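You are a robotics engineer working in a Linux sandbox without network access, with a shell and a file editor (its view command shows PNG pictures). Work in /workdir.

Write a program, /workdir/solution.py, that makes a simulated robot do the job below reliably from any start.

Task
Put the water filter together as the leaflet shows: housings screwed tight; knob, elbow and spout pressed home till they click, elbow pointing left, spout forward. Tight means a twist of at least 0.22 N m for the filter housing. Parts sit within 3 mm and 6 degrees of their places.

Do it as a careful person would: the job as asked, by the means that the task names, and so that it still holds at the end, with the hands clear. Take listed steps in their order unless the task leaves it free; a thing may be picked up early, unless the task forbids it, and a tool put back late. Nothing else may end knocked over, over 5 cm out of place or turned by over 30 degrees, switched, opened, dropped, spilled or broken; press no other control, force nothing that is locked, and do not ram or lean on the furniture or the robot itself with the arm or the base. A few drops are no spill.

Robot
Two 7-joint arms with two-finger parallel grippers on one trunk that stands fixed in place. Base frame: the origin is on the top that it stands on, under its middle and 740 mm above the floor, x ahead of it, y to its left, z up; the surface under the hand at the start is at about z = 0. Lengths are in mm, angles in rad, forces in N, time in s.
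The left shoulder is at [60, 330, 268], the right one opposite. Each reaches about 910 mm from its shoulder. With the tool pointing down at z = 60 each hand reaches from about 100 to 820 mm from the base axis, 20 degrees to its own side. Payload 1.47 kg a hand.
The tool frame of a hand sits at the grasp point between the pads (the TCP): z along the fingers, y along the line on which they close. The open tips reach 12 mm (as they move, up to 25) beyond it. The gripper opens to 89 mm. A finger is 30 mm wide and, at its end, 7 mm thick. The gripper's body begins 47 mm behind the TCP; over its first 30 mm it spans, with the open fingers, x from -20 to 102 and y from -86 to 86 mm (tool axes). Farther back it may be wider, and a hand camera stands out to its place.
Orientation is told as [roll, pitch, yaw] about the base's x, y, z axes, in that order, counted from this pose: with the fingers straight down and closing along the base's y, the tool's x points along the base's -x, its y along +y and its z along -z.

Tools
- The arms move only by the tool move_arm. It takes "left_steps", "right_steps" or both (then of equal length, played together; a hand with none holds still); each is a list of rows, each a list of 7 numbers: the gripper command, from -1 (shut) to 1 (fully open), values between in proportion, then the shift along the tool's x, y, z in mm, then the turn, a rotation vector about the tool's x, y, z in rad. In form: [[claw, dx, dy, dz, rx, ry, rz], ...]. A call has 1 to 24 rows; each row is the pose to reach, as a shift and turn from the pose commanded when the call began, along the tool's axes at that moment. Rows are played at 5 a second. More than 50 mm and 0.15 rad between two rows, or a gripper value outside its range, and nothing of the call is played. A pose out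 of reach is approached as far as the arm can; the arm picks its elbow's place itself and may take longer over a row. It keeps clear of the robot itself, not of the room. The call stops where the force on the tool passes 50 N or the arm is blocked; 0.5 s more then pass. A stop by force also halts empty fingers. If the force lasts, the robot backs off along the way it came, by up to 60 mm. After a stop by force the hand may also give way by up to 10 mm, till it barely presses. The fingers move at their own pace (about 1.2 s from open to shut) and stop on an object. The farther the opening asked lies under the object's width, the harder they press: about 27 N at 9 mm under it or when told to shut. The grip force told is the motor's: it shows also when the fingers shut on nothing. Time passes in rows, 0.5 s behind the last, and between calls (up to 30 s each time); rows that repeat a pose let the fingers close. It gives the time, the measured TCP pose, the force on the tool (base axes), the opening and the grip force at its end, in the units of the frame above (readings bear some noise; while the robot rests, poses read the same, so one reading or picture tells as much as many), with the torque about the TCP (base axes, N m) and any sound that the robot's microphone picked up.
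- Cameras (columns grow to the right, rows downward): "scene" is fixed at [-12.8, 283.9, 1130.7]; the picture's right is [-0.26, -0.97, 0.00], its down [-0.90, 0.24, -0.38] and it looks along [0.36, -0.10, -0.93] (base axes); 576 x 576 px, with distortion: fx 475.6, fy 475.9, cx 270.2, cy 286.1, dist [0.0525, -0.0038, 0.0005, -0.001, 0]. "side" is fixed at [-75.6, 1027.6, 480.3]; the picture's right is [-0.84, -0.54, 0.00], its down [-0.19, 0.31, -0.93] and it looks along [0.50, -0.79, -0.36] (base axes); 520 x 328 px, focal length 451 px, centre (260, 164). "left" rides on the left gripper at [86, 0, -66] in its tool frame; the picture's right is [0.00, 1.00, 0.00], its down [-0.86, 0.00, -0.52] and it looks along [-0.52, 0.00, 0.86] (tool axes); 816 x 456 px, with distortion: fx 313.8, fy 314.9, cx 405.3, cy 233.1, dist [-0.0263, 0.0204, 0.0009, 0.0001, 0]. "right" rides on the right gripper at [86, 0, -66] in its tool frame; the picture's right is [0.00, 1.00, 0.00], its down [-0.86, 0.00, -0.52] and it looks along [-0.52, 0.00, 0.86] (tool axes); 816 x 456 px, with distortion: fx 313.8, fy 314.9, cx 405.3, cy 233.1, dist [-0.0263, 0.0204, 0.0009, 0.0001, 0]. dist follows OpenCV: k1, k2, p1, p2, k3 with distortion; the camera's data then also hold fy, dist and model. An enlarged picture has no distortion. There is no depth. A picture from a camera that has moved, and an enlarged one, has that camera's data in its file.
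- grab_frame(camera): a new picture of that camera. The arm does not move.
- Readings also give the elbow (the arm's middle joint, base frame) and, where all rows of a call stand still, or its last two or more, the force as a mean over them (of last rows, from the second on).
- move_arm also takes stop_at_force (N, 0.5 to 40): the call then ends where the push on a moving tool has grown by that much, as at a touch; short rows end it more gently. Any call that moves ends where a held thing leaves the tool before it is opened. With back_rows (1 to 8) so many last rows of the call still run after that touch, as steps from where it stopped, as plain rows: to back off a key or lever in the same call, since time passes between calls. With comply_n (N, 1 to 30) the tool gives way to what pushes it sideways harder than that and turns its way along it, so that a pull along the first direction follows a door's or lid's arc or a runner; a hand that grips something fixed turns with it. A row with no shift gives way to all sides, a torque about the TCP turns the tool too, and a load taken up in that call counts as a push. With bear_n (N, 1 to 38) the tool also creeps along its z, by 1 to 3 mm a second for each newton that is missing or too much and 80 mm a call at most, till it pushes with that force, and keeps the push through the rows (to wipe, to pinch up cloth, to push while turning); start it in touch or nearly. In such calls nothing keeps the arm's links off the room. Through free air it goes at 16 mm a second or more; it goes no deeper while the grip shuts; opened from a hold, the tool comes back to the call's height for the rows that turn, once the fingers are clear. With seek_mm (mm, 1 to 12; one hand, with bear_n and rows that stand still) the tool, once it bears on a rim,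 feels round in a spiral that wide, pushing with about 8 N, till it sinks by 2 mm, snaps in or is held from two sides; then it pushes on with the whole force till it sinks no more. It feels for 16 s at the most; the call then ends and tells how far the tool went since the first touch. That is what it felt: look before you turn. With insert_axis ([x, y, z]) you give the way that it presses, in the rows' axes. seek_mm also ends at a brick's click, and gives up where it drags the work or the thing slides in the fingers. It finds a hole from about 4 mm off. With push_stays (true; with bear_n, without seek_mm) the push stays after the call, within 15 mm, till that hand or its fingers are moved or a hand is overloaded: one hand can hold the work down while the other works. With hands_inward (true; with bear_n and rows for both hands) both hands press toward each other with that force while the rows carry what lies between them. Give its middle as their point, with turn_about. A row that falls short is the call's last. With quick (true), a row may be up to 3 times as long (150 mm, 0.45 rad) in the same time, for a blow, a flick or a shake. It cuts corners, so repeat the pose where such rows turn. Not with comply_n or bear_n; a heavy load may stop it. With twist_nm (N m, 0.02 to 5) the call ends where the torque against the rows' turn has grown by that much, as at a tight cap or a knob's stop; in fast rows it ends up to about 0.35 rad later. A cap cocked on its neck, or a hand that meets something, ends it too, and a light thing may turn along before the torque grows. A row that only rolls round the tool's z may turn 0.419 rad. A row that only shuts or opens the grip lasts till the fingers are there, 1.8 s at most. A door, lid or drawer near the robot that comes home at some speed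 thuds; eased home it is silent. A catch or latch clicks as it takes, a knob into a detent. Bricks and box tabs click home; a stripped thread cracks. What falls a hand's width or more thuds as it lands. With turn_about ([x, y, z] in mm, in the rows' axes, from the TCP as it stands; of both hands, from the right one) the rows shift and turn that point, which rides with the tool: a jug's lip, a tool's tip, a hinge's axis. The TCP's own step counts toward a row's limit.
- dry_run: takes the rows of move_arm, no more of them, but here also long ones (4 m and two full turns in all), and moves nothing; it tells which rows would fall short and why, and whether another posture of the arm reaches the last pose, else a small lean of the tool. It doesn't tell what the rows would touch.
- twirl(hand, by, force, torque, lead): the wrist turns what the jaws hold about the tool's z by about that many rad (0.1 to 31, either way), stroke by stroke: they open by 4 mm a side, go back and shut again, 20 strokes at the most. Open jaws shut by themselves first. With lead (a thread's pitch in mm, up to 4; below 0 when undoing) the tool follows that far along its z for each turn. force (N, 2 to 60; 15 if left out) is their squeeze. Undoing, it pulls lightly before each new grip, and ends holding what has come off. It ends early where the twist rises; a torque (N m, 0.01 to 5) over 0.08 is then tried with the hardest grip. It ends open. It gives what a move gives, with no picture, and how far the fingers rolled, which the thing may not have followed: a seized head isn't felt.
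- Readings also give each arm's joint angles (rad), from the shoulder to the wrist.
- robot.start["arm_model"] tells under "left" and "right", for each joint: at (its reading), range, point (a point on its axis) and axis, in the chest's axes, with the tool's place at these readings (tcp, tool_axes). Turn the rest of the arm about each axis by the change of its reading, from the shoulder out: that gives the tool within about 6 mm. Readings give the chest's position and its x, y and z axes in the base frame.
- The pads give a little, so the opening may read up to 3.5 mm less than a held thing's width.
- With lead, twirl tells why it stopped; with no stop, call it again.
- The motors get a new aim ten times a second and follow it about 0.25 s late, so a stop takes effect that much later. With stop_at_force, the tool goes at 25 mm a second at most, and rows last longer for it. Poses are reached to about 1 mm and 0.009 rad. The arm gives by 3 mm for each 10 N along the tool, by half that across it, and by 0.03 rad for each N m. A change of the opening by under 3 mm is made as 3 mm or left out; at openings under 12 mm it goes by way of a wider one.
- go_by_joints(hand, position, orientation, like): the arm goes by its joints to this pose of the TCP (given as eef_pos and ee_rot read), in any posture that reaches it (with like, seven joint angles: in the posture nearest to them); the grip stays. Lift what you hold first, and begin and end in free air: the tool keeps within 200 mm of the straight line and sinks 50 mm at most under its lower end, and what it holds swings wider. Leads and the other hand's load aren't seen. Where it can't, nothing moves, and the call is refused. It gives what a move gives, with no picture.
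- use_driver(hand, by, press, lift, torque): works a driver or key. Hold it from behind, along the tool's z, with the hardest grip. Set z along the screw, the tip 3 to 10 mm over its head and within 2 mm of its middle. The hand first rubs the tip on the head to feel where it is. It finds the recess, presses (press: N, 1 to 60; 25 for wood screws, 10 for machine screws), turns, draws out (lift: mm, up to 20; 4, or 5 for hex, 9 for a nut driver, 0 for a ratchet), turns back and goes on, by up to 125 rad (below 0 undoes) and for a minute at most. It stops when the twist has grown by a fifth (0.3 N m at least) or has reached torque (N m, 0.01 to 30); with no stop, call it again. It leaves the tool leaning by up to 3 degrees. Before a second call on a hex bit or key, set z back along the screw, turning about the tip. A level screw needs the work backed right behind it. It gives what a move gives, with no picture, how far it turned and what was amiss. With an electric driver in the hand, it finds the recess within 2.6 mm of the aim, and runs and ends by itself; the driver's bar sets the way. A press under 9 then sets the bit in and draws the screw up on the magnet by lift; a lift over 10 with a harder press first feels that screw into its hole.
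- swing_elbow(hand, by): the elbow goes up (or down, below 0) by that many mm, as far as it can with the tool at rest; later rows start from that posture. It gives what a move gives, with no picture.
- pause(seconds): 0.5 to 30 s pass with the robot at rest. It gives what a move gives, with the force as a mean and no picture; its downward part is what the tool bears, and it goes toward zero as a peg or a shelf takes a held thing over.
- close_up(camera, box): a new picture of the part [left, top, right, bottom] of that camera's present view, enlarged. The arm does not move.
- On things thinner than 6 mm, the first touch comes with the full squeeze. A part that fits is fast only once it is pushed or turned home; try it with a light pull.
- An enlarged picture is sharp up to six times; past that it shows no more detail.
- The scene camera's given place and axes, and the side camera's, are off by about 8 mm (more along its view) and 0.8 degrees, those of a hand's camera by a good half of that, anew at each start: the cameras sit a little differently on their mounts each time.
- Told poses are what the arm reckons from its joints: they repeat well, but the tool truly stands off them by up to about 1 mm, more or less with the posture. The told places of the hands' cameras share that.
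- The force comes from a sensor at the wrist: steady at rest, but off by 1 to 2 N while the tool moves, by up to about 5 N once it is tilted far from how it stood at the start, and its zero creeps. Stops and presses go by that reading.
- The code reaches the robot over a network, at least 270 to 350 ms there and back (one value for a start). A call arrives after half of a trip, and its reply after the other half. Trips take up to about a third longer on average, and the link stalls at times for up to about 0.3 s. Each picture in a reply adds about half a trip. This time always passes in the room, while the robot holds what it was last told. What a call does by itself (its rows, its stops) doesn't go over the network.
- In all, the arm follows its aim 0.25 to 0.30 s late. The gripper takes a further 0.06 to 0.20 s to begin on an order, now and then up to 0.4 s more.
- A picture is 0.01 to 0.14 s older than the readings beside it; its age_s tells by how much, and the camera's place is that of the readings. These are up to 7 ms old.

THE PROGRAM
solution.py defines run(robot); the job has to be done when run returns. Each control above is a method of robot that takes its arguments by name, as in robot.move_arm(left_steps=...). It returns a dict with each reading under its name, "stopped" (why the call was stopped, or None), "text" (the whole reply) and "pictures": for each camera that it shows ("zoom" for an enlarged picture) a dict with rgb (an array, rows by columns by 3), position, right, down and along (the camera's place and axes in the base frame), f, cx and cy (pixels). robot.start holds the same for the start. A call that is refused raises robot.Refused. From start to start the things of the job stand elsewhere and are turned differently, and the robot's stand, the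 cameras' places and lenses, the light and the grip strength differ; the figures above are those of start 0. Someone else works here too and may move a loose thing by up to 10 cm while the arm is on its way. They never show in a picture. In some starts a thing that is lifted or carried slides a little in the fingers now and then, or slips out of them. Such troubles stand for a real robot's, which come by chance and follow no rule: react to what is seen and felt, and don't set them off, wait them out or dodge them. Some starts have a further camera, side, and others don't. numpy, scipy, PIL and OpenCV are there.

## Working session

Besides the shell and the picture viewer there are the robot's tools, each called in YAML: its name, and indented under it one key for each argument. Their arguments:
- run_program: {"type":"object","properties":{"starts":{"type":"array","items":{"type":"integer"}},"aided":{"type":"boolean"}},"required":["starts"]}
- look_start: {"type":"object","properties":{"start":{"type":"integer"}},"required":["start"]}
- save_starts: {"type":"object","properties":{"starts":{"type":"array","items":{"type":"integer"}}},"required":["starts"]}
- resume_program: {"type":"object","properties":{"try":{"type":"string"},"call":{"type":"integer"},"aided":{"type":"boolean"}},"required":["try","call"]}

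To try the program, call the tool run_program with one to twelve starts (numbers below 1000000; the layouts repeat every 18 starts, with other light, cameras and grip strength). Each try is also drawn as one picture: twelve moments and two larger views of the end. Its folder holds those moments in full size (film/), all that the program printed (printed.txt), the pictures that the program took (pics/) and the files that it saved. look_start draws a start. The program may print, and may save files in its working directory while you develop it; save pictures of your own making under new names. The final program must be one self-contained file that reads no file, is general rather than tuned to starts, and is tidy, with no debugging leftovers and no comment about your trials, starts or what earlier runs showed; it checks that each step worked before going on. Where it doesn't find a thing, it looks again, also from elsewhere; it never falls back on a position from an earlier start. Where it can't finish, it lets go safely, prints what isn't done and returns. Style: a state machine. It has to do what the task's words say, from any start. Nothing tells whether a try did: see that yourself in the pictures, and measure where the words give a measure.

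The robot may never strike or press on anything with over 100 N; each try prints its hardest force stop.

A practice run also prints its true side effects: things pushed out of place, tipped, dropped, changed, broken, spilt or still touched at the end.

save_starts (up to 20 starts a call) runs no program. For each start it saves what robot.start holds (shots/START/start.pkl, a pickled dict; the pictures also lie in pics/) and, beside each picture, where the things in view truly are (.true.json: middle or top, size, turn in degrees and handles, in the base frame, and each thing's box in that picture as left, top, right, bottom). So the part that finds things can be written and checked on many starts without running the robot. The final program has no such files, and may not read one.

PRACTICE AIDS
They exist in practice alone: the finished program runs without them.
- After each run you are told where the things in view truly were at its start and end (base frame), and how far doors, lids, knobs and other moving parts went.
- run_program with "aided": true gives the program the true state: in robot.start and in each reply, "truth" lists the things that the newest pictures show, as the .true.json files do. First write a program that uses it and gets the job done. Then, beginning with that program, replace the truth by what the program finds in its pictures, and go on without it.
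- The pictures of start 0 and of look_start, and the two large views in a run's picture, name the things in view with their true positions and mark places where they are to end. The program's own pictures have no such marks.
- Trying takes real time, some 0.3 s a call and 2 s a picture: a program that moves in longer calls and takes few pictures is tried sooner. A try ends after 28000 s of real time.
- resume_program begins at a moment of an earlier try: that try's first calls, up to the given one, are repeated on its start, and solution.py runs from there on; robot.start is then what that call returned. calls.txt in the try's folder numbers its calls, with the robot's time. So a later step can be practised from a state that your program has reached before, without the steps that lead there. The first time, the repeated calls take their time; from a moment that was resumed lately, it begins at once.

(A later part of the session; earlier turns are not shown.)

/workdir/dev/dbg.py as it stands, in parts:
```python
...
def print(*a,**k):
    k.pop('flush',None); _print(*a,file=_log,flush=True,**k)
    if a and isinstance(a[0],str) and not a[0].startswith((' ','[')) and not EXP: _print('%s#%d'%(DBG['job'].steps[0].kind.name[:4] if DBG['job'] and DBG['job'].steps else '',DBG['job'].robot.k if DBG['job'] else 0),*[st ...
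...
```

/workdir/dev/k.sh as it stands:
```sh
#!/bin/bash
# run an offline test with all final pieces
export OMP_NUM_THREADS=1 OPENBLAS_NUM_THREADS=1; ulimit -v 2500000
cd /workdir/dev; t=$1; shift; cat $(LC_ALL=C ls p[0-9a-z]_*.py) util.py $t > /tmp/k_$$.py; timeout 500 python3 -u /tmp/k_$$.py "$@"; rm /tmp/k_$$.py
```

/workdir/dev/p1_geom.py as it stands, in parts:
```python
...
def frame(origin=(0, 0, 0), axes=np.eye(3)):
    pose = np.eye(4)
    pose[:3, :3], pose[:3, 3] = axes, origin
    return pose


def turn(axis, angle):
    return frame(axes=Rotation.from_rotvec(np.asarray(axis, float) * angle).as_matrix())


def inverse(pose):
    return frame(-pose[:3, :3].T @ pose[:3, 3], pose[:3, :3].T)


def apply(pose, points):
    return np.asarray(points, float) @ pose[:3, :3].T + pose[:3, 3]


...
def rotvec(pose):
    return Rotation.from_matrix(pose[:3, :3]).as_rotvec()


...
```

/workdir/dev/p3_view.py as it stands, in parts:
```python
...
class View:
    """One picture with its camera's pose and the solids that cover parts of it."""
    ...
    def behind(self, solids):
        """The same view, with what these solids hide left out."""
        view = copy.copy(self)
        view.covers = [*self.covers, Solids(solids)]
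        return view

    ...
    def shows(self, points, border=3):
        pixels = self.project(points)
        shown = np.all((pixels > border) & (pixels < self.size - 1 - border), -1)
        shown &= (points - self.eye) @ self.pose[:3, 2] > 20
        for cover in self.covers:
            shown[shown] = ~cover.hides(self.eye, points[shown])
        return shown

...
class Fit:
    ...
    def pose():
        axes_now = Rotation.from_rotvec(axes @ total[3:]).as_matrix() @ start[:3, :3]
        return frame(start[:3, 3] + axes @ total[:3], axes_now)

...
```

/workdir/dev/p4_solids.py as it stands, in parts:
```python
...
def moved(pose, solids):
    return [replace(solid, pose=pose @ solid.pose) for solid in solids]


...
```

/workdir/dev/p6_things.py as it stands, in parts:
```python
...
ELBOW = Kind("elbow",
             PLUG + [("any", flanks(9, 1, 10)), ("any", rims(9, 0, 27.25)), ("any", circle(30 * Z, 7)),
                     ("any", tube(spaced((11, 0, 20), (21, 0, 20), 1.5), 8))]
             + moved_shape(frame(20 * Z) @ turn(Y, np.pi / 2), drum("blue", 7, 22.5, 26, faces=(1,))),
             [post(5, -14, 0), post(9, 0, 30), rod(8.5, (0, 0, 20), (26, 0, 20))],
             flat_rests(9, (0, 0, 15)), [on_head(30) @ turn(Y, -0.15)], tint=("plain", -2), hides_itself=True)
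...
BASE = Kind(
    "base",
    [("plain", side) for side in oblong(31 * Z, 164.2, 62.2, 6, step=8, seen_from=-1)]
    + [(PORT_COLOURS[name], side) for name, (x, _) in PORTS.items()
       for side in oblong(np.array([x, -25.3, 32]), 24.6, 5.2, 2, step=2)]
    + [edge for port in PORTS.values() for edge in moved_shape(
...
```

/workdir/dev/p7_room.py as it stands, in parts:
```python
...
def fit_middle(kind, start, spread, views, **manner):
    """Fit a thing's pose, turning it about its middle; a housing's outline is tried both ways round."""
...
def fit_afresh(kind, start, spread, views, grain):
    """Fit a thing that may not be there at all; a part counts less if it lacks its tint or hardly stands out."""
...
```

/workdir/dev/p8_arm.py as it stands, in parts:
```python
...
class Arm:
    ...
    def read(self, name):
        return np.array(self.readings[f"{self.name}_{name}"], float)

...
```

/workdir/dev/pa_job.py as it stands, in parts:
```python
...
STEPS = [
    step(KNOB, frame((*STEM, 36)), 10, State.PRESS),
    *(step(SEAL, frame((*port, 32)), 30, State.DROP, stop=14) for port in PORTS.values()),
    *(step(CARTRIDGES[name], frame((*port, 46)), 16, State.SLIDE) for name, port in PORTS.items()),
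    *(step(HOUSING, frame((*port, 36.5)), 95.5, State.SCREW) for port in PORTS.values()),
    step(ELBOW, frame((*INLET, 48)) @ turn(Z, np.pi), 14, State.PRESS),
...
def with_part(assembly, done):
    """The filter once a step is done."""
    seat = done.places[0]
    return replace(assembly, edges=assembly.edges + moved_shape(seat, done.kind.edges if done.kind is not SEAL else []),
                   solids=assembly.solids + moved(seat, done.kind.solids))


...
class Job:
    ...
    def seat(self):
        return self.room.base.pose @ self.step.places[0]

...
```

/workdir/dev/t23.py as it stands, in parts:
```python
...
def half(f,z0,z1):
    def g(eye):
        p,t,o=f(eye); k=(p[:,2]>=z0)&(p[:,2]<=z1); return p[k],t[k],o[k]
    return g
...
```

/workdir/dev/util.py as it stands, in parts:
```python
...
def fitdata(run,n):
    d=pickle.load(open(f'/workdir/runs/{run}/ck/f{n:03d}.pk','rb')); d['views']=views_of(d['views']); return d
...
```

View /workdir/runs/042_start915/film.png

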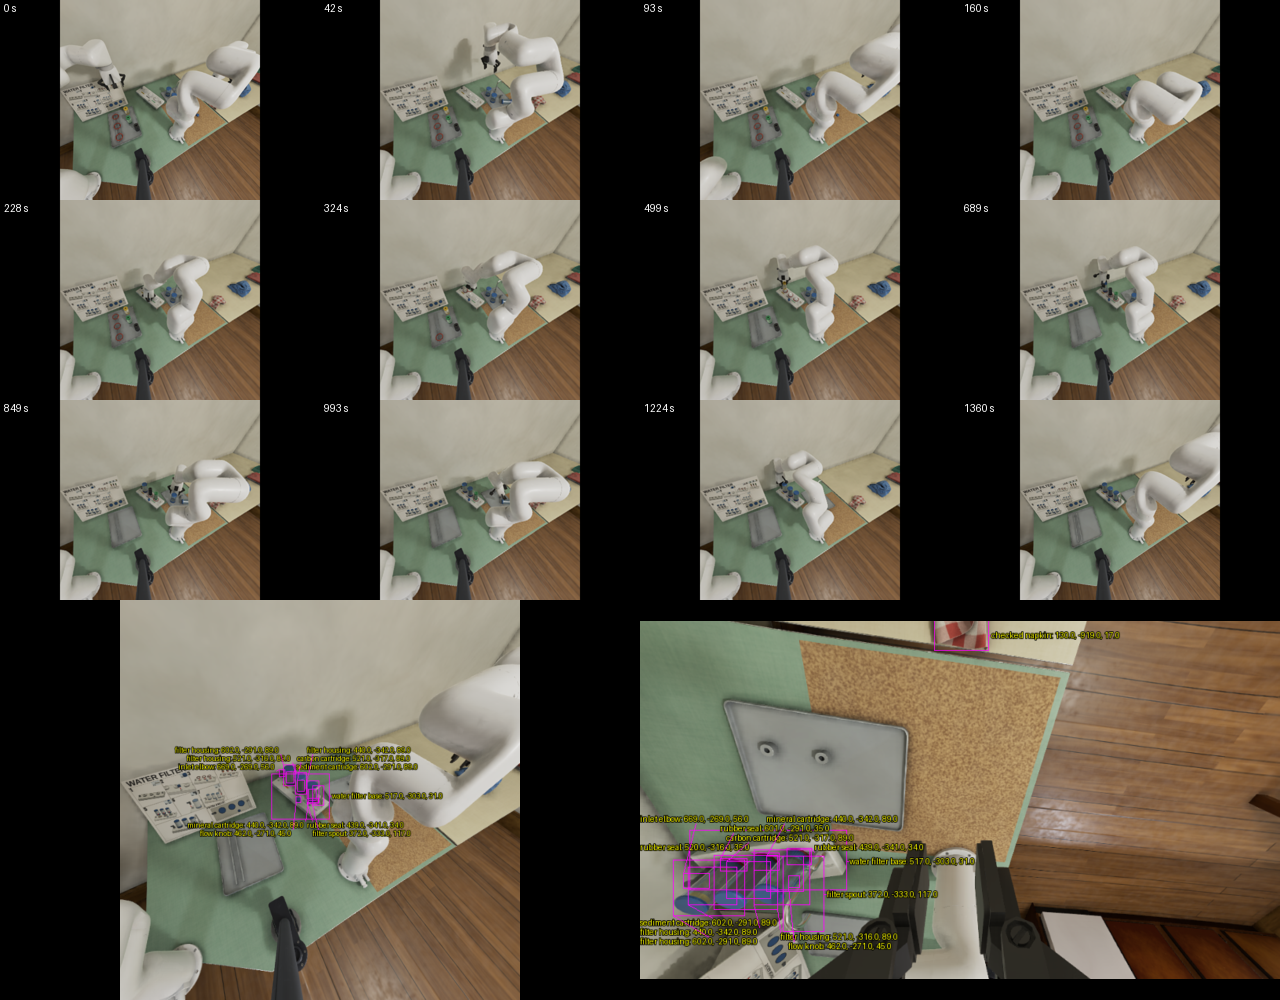

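```bash
cd /workdir/runs/042_start915/pics; python3 - <<'E'
import cv2,numpy as np
n=['720_zoom','732_zoom','751_zoom','755_zoom','760_zoom','772_zoom']
I=[cv2.resize(cv2.imread(x+'.png'),(900,503)) for x in n]
for i,x in zip(I,n): cv2.putText(i,x,(5,20),0,.7,(0,255,255),2)
cv2.imwrite('/workdir/pics/a.png',np.vstack([np.hstack(I[k:k+2]) for k in (0,2,4)]))
E
```

```text
(no output)
```

View /workdir/pics/a.png

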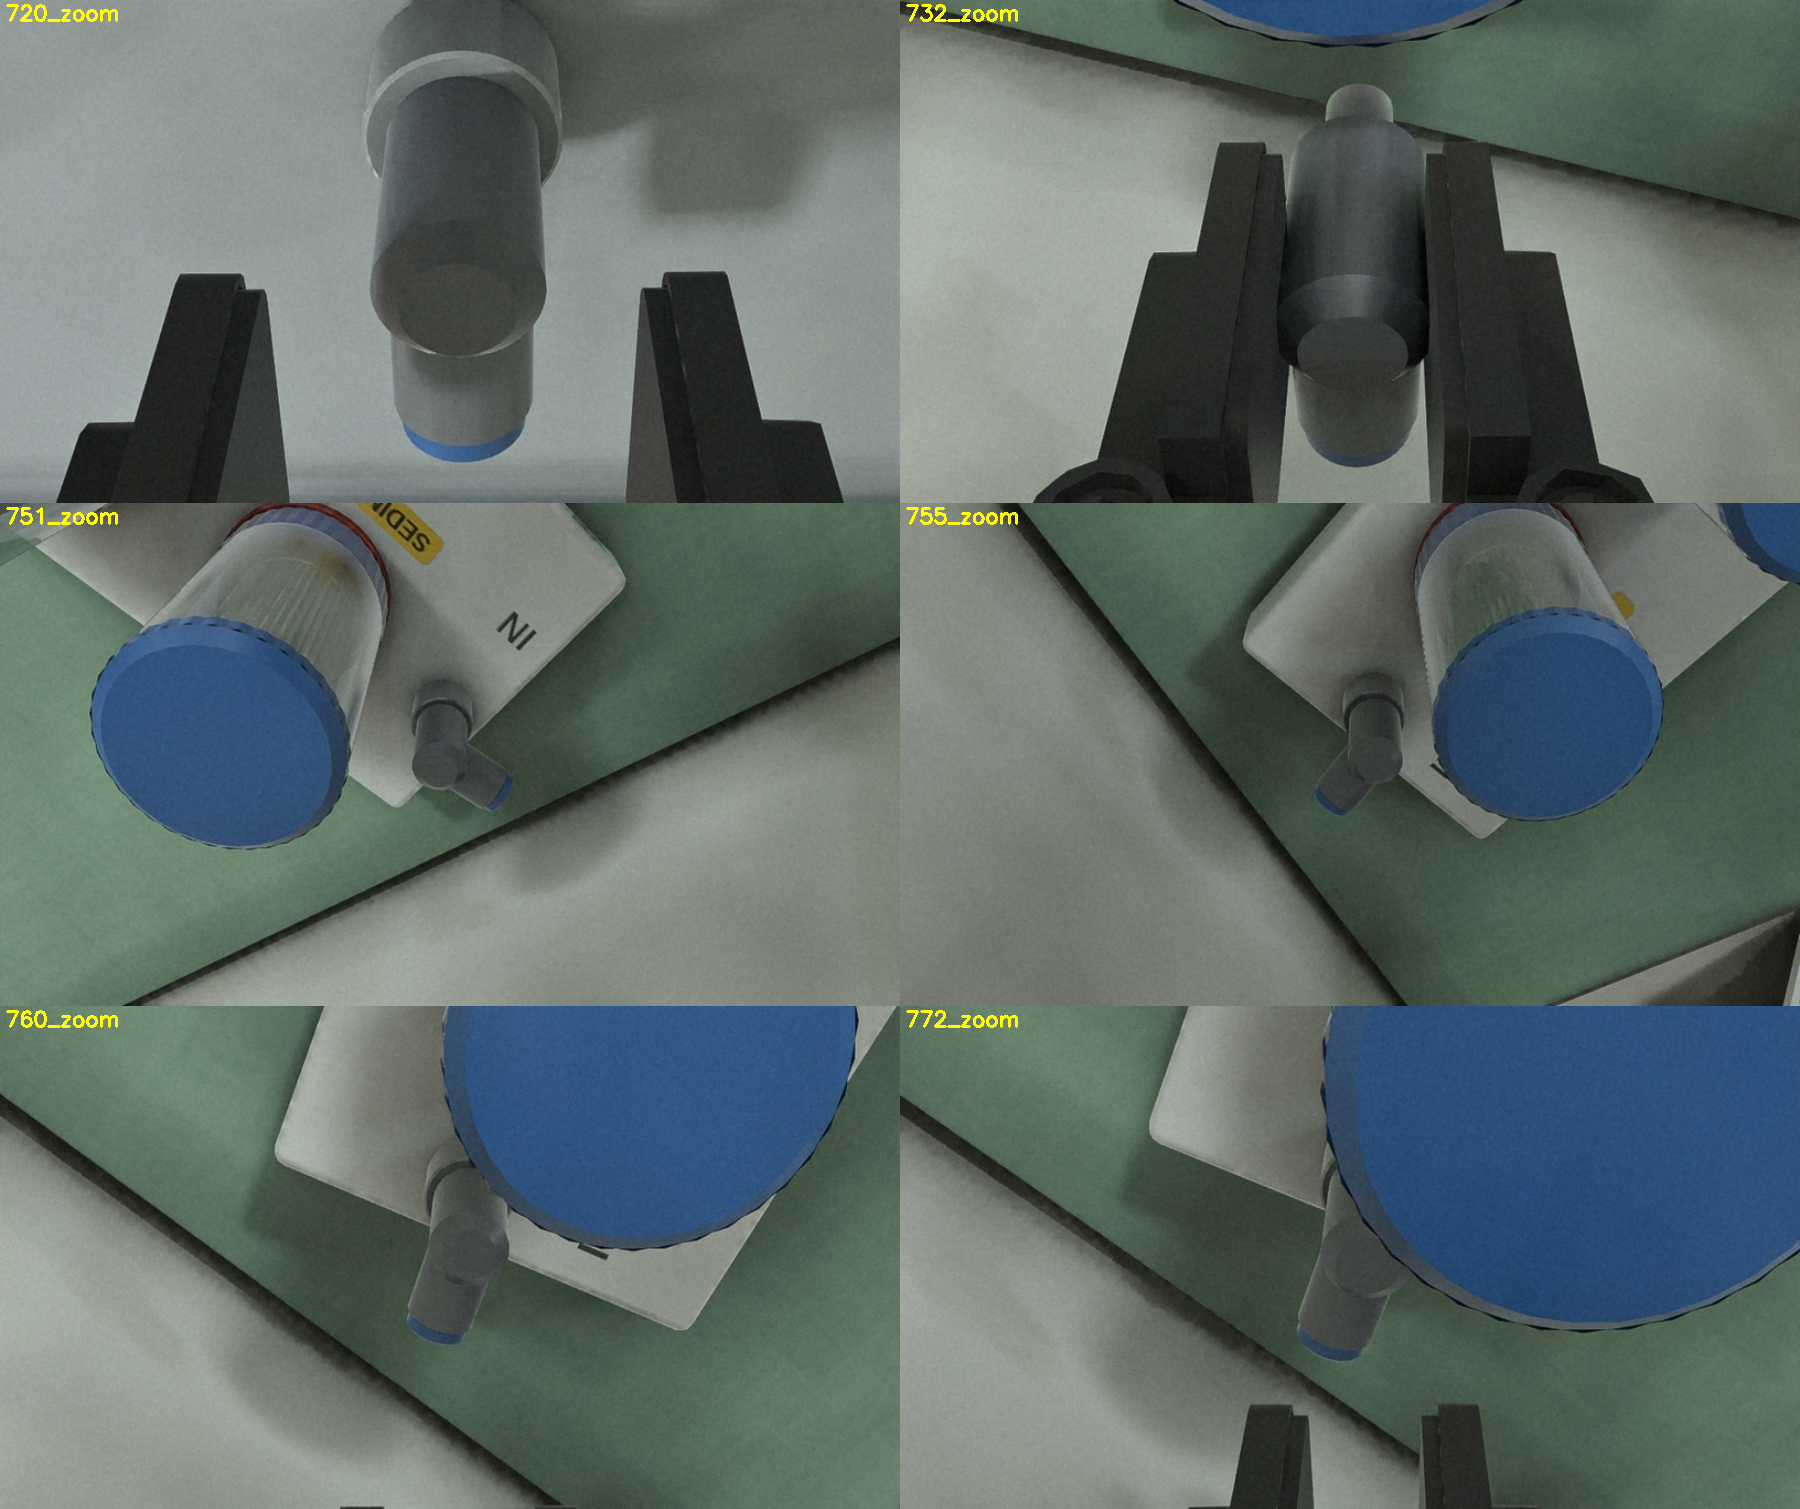

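```bash
cd /workdir/dev; cat > t82.py <<'E'
import re
T={900:(490,80,93,1),901:(373,-284,24,0),902:(455,-240,-174,1),903:(497,-37,34,1),905:(485,-234,-24,0),907:(536,8,21,0),909:(501,-11,-162,2),911:(437,-258,-24,-1),913:(512,-262,-165,0),914:(504,28,-157,1),915:(517,-303,-163,6),917:(507,-19,-165,0)}
def load(f):
    d=json.load(open(f[:-4]+'.json')); d['rgb']=cv2.imread(f)[:,:,::-1].copy()
    R=Rotation.from_matrix(np.array([d['right'],d['down'],d['along']]).T).as_matrix()
    return View(d,frame(d['position'],R))
asm=BASE
for g in STEPS[:-2]: asm=with_part(asm,g)
for s,(x,y,a,e) in T.items():
    base=frame((x,y,0))@turn(Z,np.radians(a)); seat=base@STEPS[-2].places[0]
    fs=sorted(glob.glob(f'/workdir/runs/042_start{s}/pics/*_zoom.png'))[-15:-6]
    out=[]
    for f in fs:
        v=load(f)
        if not v.shows(apply(seat,np.array([[20.,0,20]])),30)[0]: continue
        v=v.behind([q for q in moved(base,asm.solids) if q.pose[2,3]+q.half[2]>70])
        r=max((fit_middle(ELBOW,seat@turn(Z,w),(5,5,1,.008,.008,.1),[v],grain=.3) for w in (-.07,0,.07)),key=lambda r:r.merit)
        r=max((fit_middle(ELBOW,frame(r.pose[:3,3],seat[:3,:3])@turn(Z,w),(1,1,1,.008,.008,.06),[v],grain=.2) for w in (-.1,-.05,0,.05,.1)),key=lambda r:r.merit)
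        if r.merit>.3: out.append('%s: %.1f (%.2f)'%(os.path.basename(f)[:3],np.degrees(rotvec(inverse(seat)@r.pose)[2]),r.merit))
    print(s,'true',e,' | '.join(out),flush=True)
E
timeout 150 ./k.sh t82.py
```

```text
900 true 1 705: 2.1 (0.38) | 710: 0.1 (0.45) | 713: 2.3 (0.47) | 717: -0.4 (0.51) | 729: 2.2 (0.52)
901 true 0 796: -7.2 (0.51) | 799: -7.4 (0.50) | 812: 1.7 (0.36) | 815: 3.0 (0.41) | 818: 0.3 (0.53) | 822: 2.1 (0.51) | 835: -1.1 (0.52)
902 true 1 690: 5.3 (0.34) | 699: -0.1 (0.50)
903 true 1 726: -2.0 (0.37) | 734: -2.9 (0.30) | 739: 1.4 (0.44) | 752: 3.1 (0.38)
905 true 0 692: -2.8 (0.38) | 696: 3.4 (0.37) | 699: 3.4 (0.35) | 704: -1.9 (0.41) | 716: 1.5 (0.49)
907 true 0 785: 0.0 (0.48) | 788: -0.1 (0.54) | 791: 0.7 (0.40) | 800: -0.1 (0.34) | 812: -0.2 (0.44)
909 true 2 704: 0.8 (0.58) | 709: 2.4 (0.37) | 713: 2.0 (0.33) | 725: 0.7 (0.34)
911 true -1 717: 0.5 (0.41) | 721: -2.4 (0.46) | 724: -5.9 (0.41) | 728: -2.6 (0.49) | 741: 0.2 (0.48)
913 true 0 748: 5.6 (0.34) | 760: 2.9 (0.33)
914 true 1 759: 3.1 (0.39) | 782: -0.3 (0.46) | 787: 0.4 (0.34) | 791: -0.4 (0.32)
915 true 6 751: 5.6 (0.54) | 755: 4.8 (0.46) | 760: 6.3 (0.34) | 772: 3.0 (0.36)
917 true 0 743: -1.9 (0.54) | 747: 3.2 (0.40) | 751: -2.9 (0.37) | 779: 2.3 (0.37) | 784: -2.3 (0.41)
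```

```bash
cd /workdir/dev; cat > t83.py <<'E'
exec(open('t82.py').read().split('for s,(x,y,a,e)')[0])
I={900:(705,710,713),901:(812,815,818),903:(726,734),905:(692,696,699),907:(785,788,791),909:(704,709),911:(717,721,724),915:(751,755),917:(743,747),914:(779,782,787)}
J=[]
for s,ids in I.items():
    x,y,a,e=T[s]; base=frame((x,y,0))@turn(Z,np.radians(a))
    V=[load(f'/workdir/runs/042_start{s}/pics/{i}_zoom.png').behind([q for q in moved(base,asm.solids) if q.pose[2,3]+q.half[2]>70]) for i in ids if os.path.exists(f'/workdir/runs/042_start{s}/pics/{i}_zoom.png')]
    J.append((s,e,base@STEPS[-2].places[0],V))
for r in sorted(glob.glob('/workdir/runs/039_start*')):
    m=re.findall(r'closely (\d+) elbow',open(r+'/log.txt').read())
    if m: d=fitdata(os.path.basename(r),int(m[-1])); J.append((r[-3:],3.6 if r.endswith('726') else '?',d['start'],d['views']))
for s,e,seat,V in J:
    rel=lambda f: np.degrees(rotvec(inverse(seat)@f.pose)[2])
    a=fit_afresh(ELBOW,seat,(6,6,6,.1,.1,.15),V,.4)
    b=max([a]+[fit_afresh(ELBOW,a.pose@turn(Z,w),(2,2,2,.04,.04,.08),V,.4) for w in (-.08,.08)],key=lambda r:r.merit)
    c=[]
    for v in V:
        r=max((fit_middle(ELBOW,frame(a.pose[:3,3],seat[:3,:3])@turn(Z,w),(1.5,1.5,1.5,.008,.008,.06),[v],grain=.25) for w in (-.1,-.05,0,.05,.1)),key=lambda r:r.merit); c.append(r)
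    w=np.array([r.merit for r in c])**2
    print(s,'true',e,'joint %.1f (%.2f) multi %.1f (%.2f) each %.1f'%(rel(a),a.merit,rel(b),b.merit,np.dot(w,[rel(r) for r in c])/w.sum()),np.round([rel(r) for r in c],1),flush=True)
E
timeout 150 ./k.sh t83.py
```

```text
900 true 1 joint -0.1 (0.32) multi -0.1 (0.32) each 0.5 [ 0.4 -2.5  0.5]
901 true 0 joint 1.7 (0.44) multi 3.5 (0.45) each 0.8 [1.6 5.7 0.3]
903 true 1 joint 0.5 (0.50) multi 0.5 (0.50) each -3.2 [-3.7 -2.8]
905 true 0 joint 1.2 (0.42) multi 3.4 (0.42) each 0.0 [-2.5  0.8  1.7]
907 true 0 joint 0.2 (0.43) multi 0.2 (0.43) each -0.0 [-0.1 -5.6  0.3]
909 true 2 joint -1.0 (0.34) multi 4.5 (0.44) each 4.0 [5.6 2.7]
911 true -1 joint -2.3 (0.34) multi -5.3 (0.36) each -1.1 [ 5.6 -2.6 -0.2]
915 true 6 joint 1.4 (0.45) multi 3.9 (0.46) each -0.3 [ 0.4 -0.4]
917 true 0 joint -0.4 (0.67) multi -1.8 (0.69) each 1.7 [ 5.1 -2.5]
914 true 1 joint 2.7 (0.38) multi -1.5 (0.40) each 1.6 [3.  1.1]
721 true ? joint -2.4 (0.65) multi -1.2 (0.65) each -2.8 [-2.3 -3.1 -3. ]
724 true ? joint -0.9 (0.66) multi -0.9 (0.66) each 0.1 [ 0.5  0.2 -0.3]
725 true ? joint 0.3 (0.69) multi 0.3 (0.69) each -0.4 [-0.9 -0.5 -0.1]
726 true 3.6 joint 0.4 (0.68) multi 0.4 (0.68) each 4.8 [6.5 3.3]
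728 true ? joint -0.7 (0.63) multi 1.6 (0.67) each -2.5 [-2.6 -2.5 -2.2]
729 true ? joint 0.4 (0.66) multi 0.4 (0.66) each -0.5 [ 0.4 -2.4]
730 true ? joint 1.2 (0.58) multi 1.2 (0.58) each 0.6 [1.  0.3 0.4]
732 true ? joint 1.1 (0.71) multi 1.1 (0.71) each -0.2 [ 0.1 -0.8  0.2]
735 true ? joint -0.6 (0.65) multi -4.7 (0.67) each -4.0 [-2.8 -5.2]
736 true ? joint 1.1 (0.52) multi 4.6 (0.59) each 2.2 [0.5 3.9 0.6]
737 true ? joint -2.2 (0.60) multi -2.2 (0.60) each -1.3 [ 1.9 -3.2 -3.8]
```

```bash
cd /workdir; md5sum solution.py runs/042_start915/solution.py
```

```text
61a3971f417f63000391b9800e8169cc  solution.py
61a3971f417f63000391b9800e8169cc  runs/042_start915/solution.py
```

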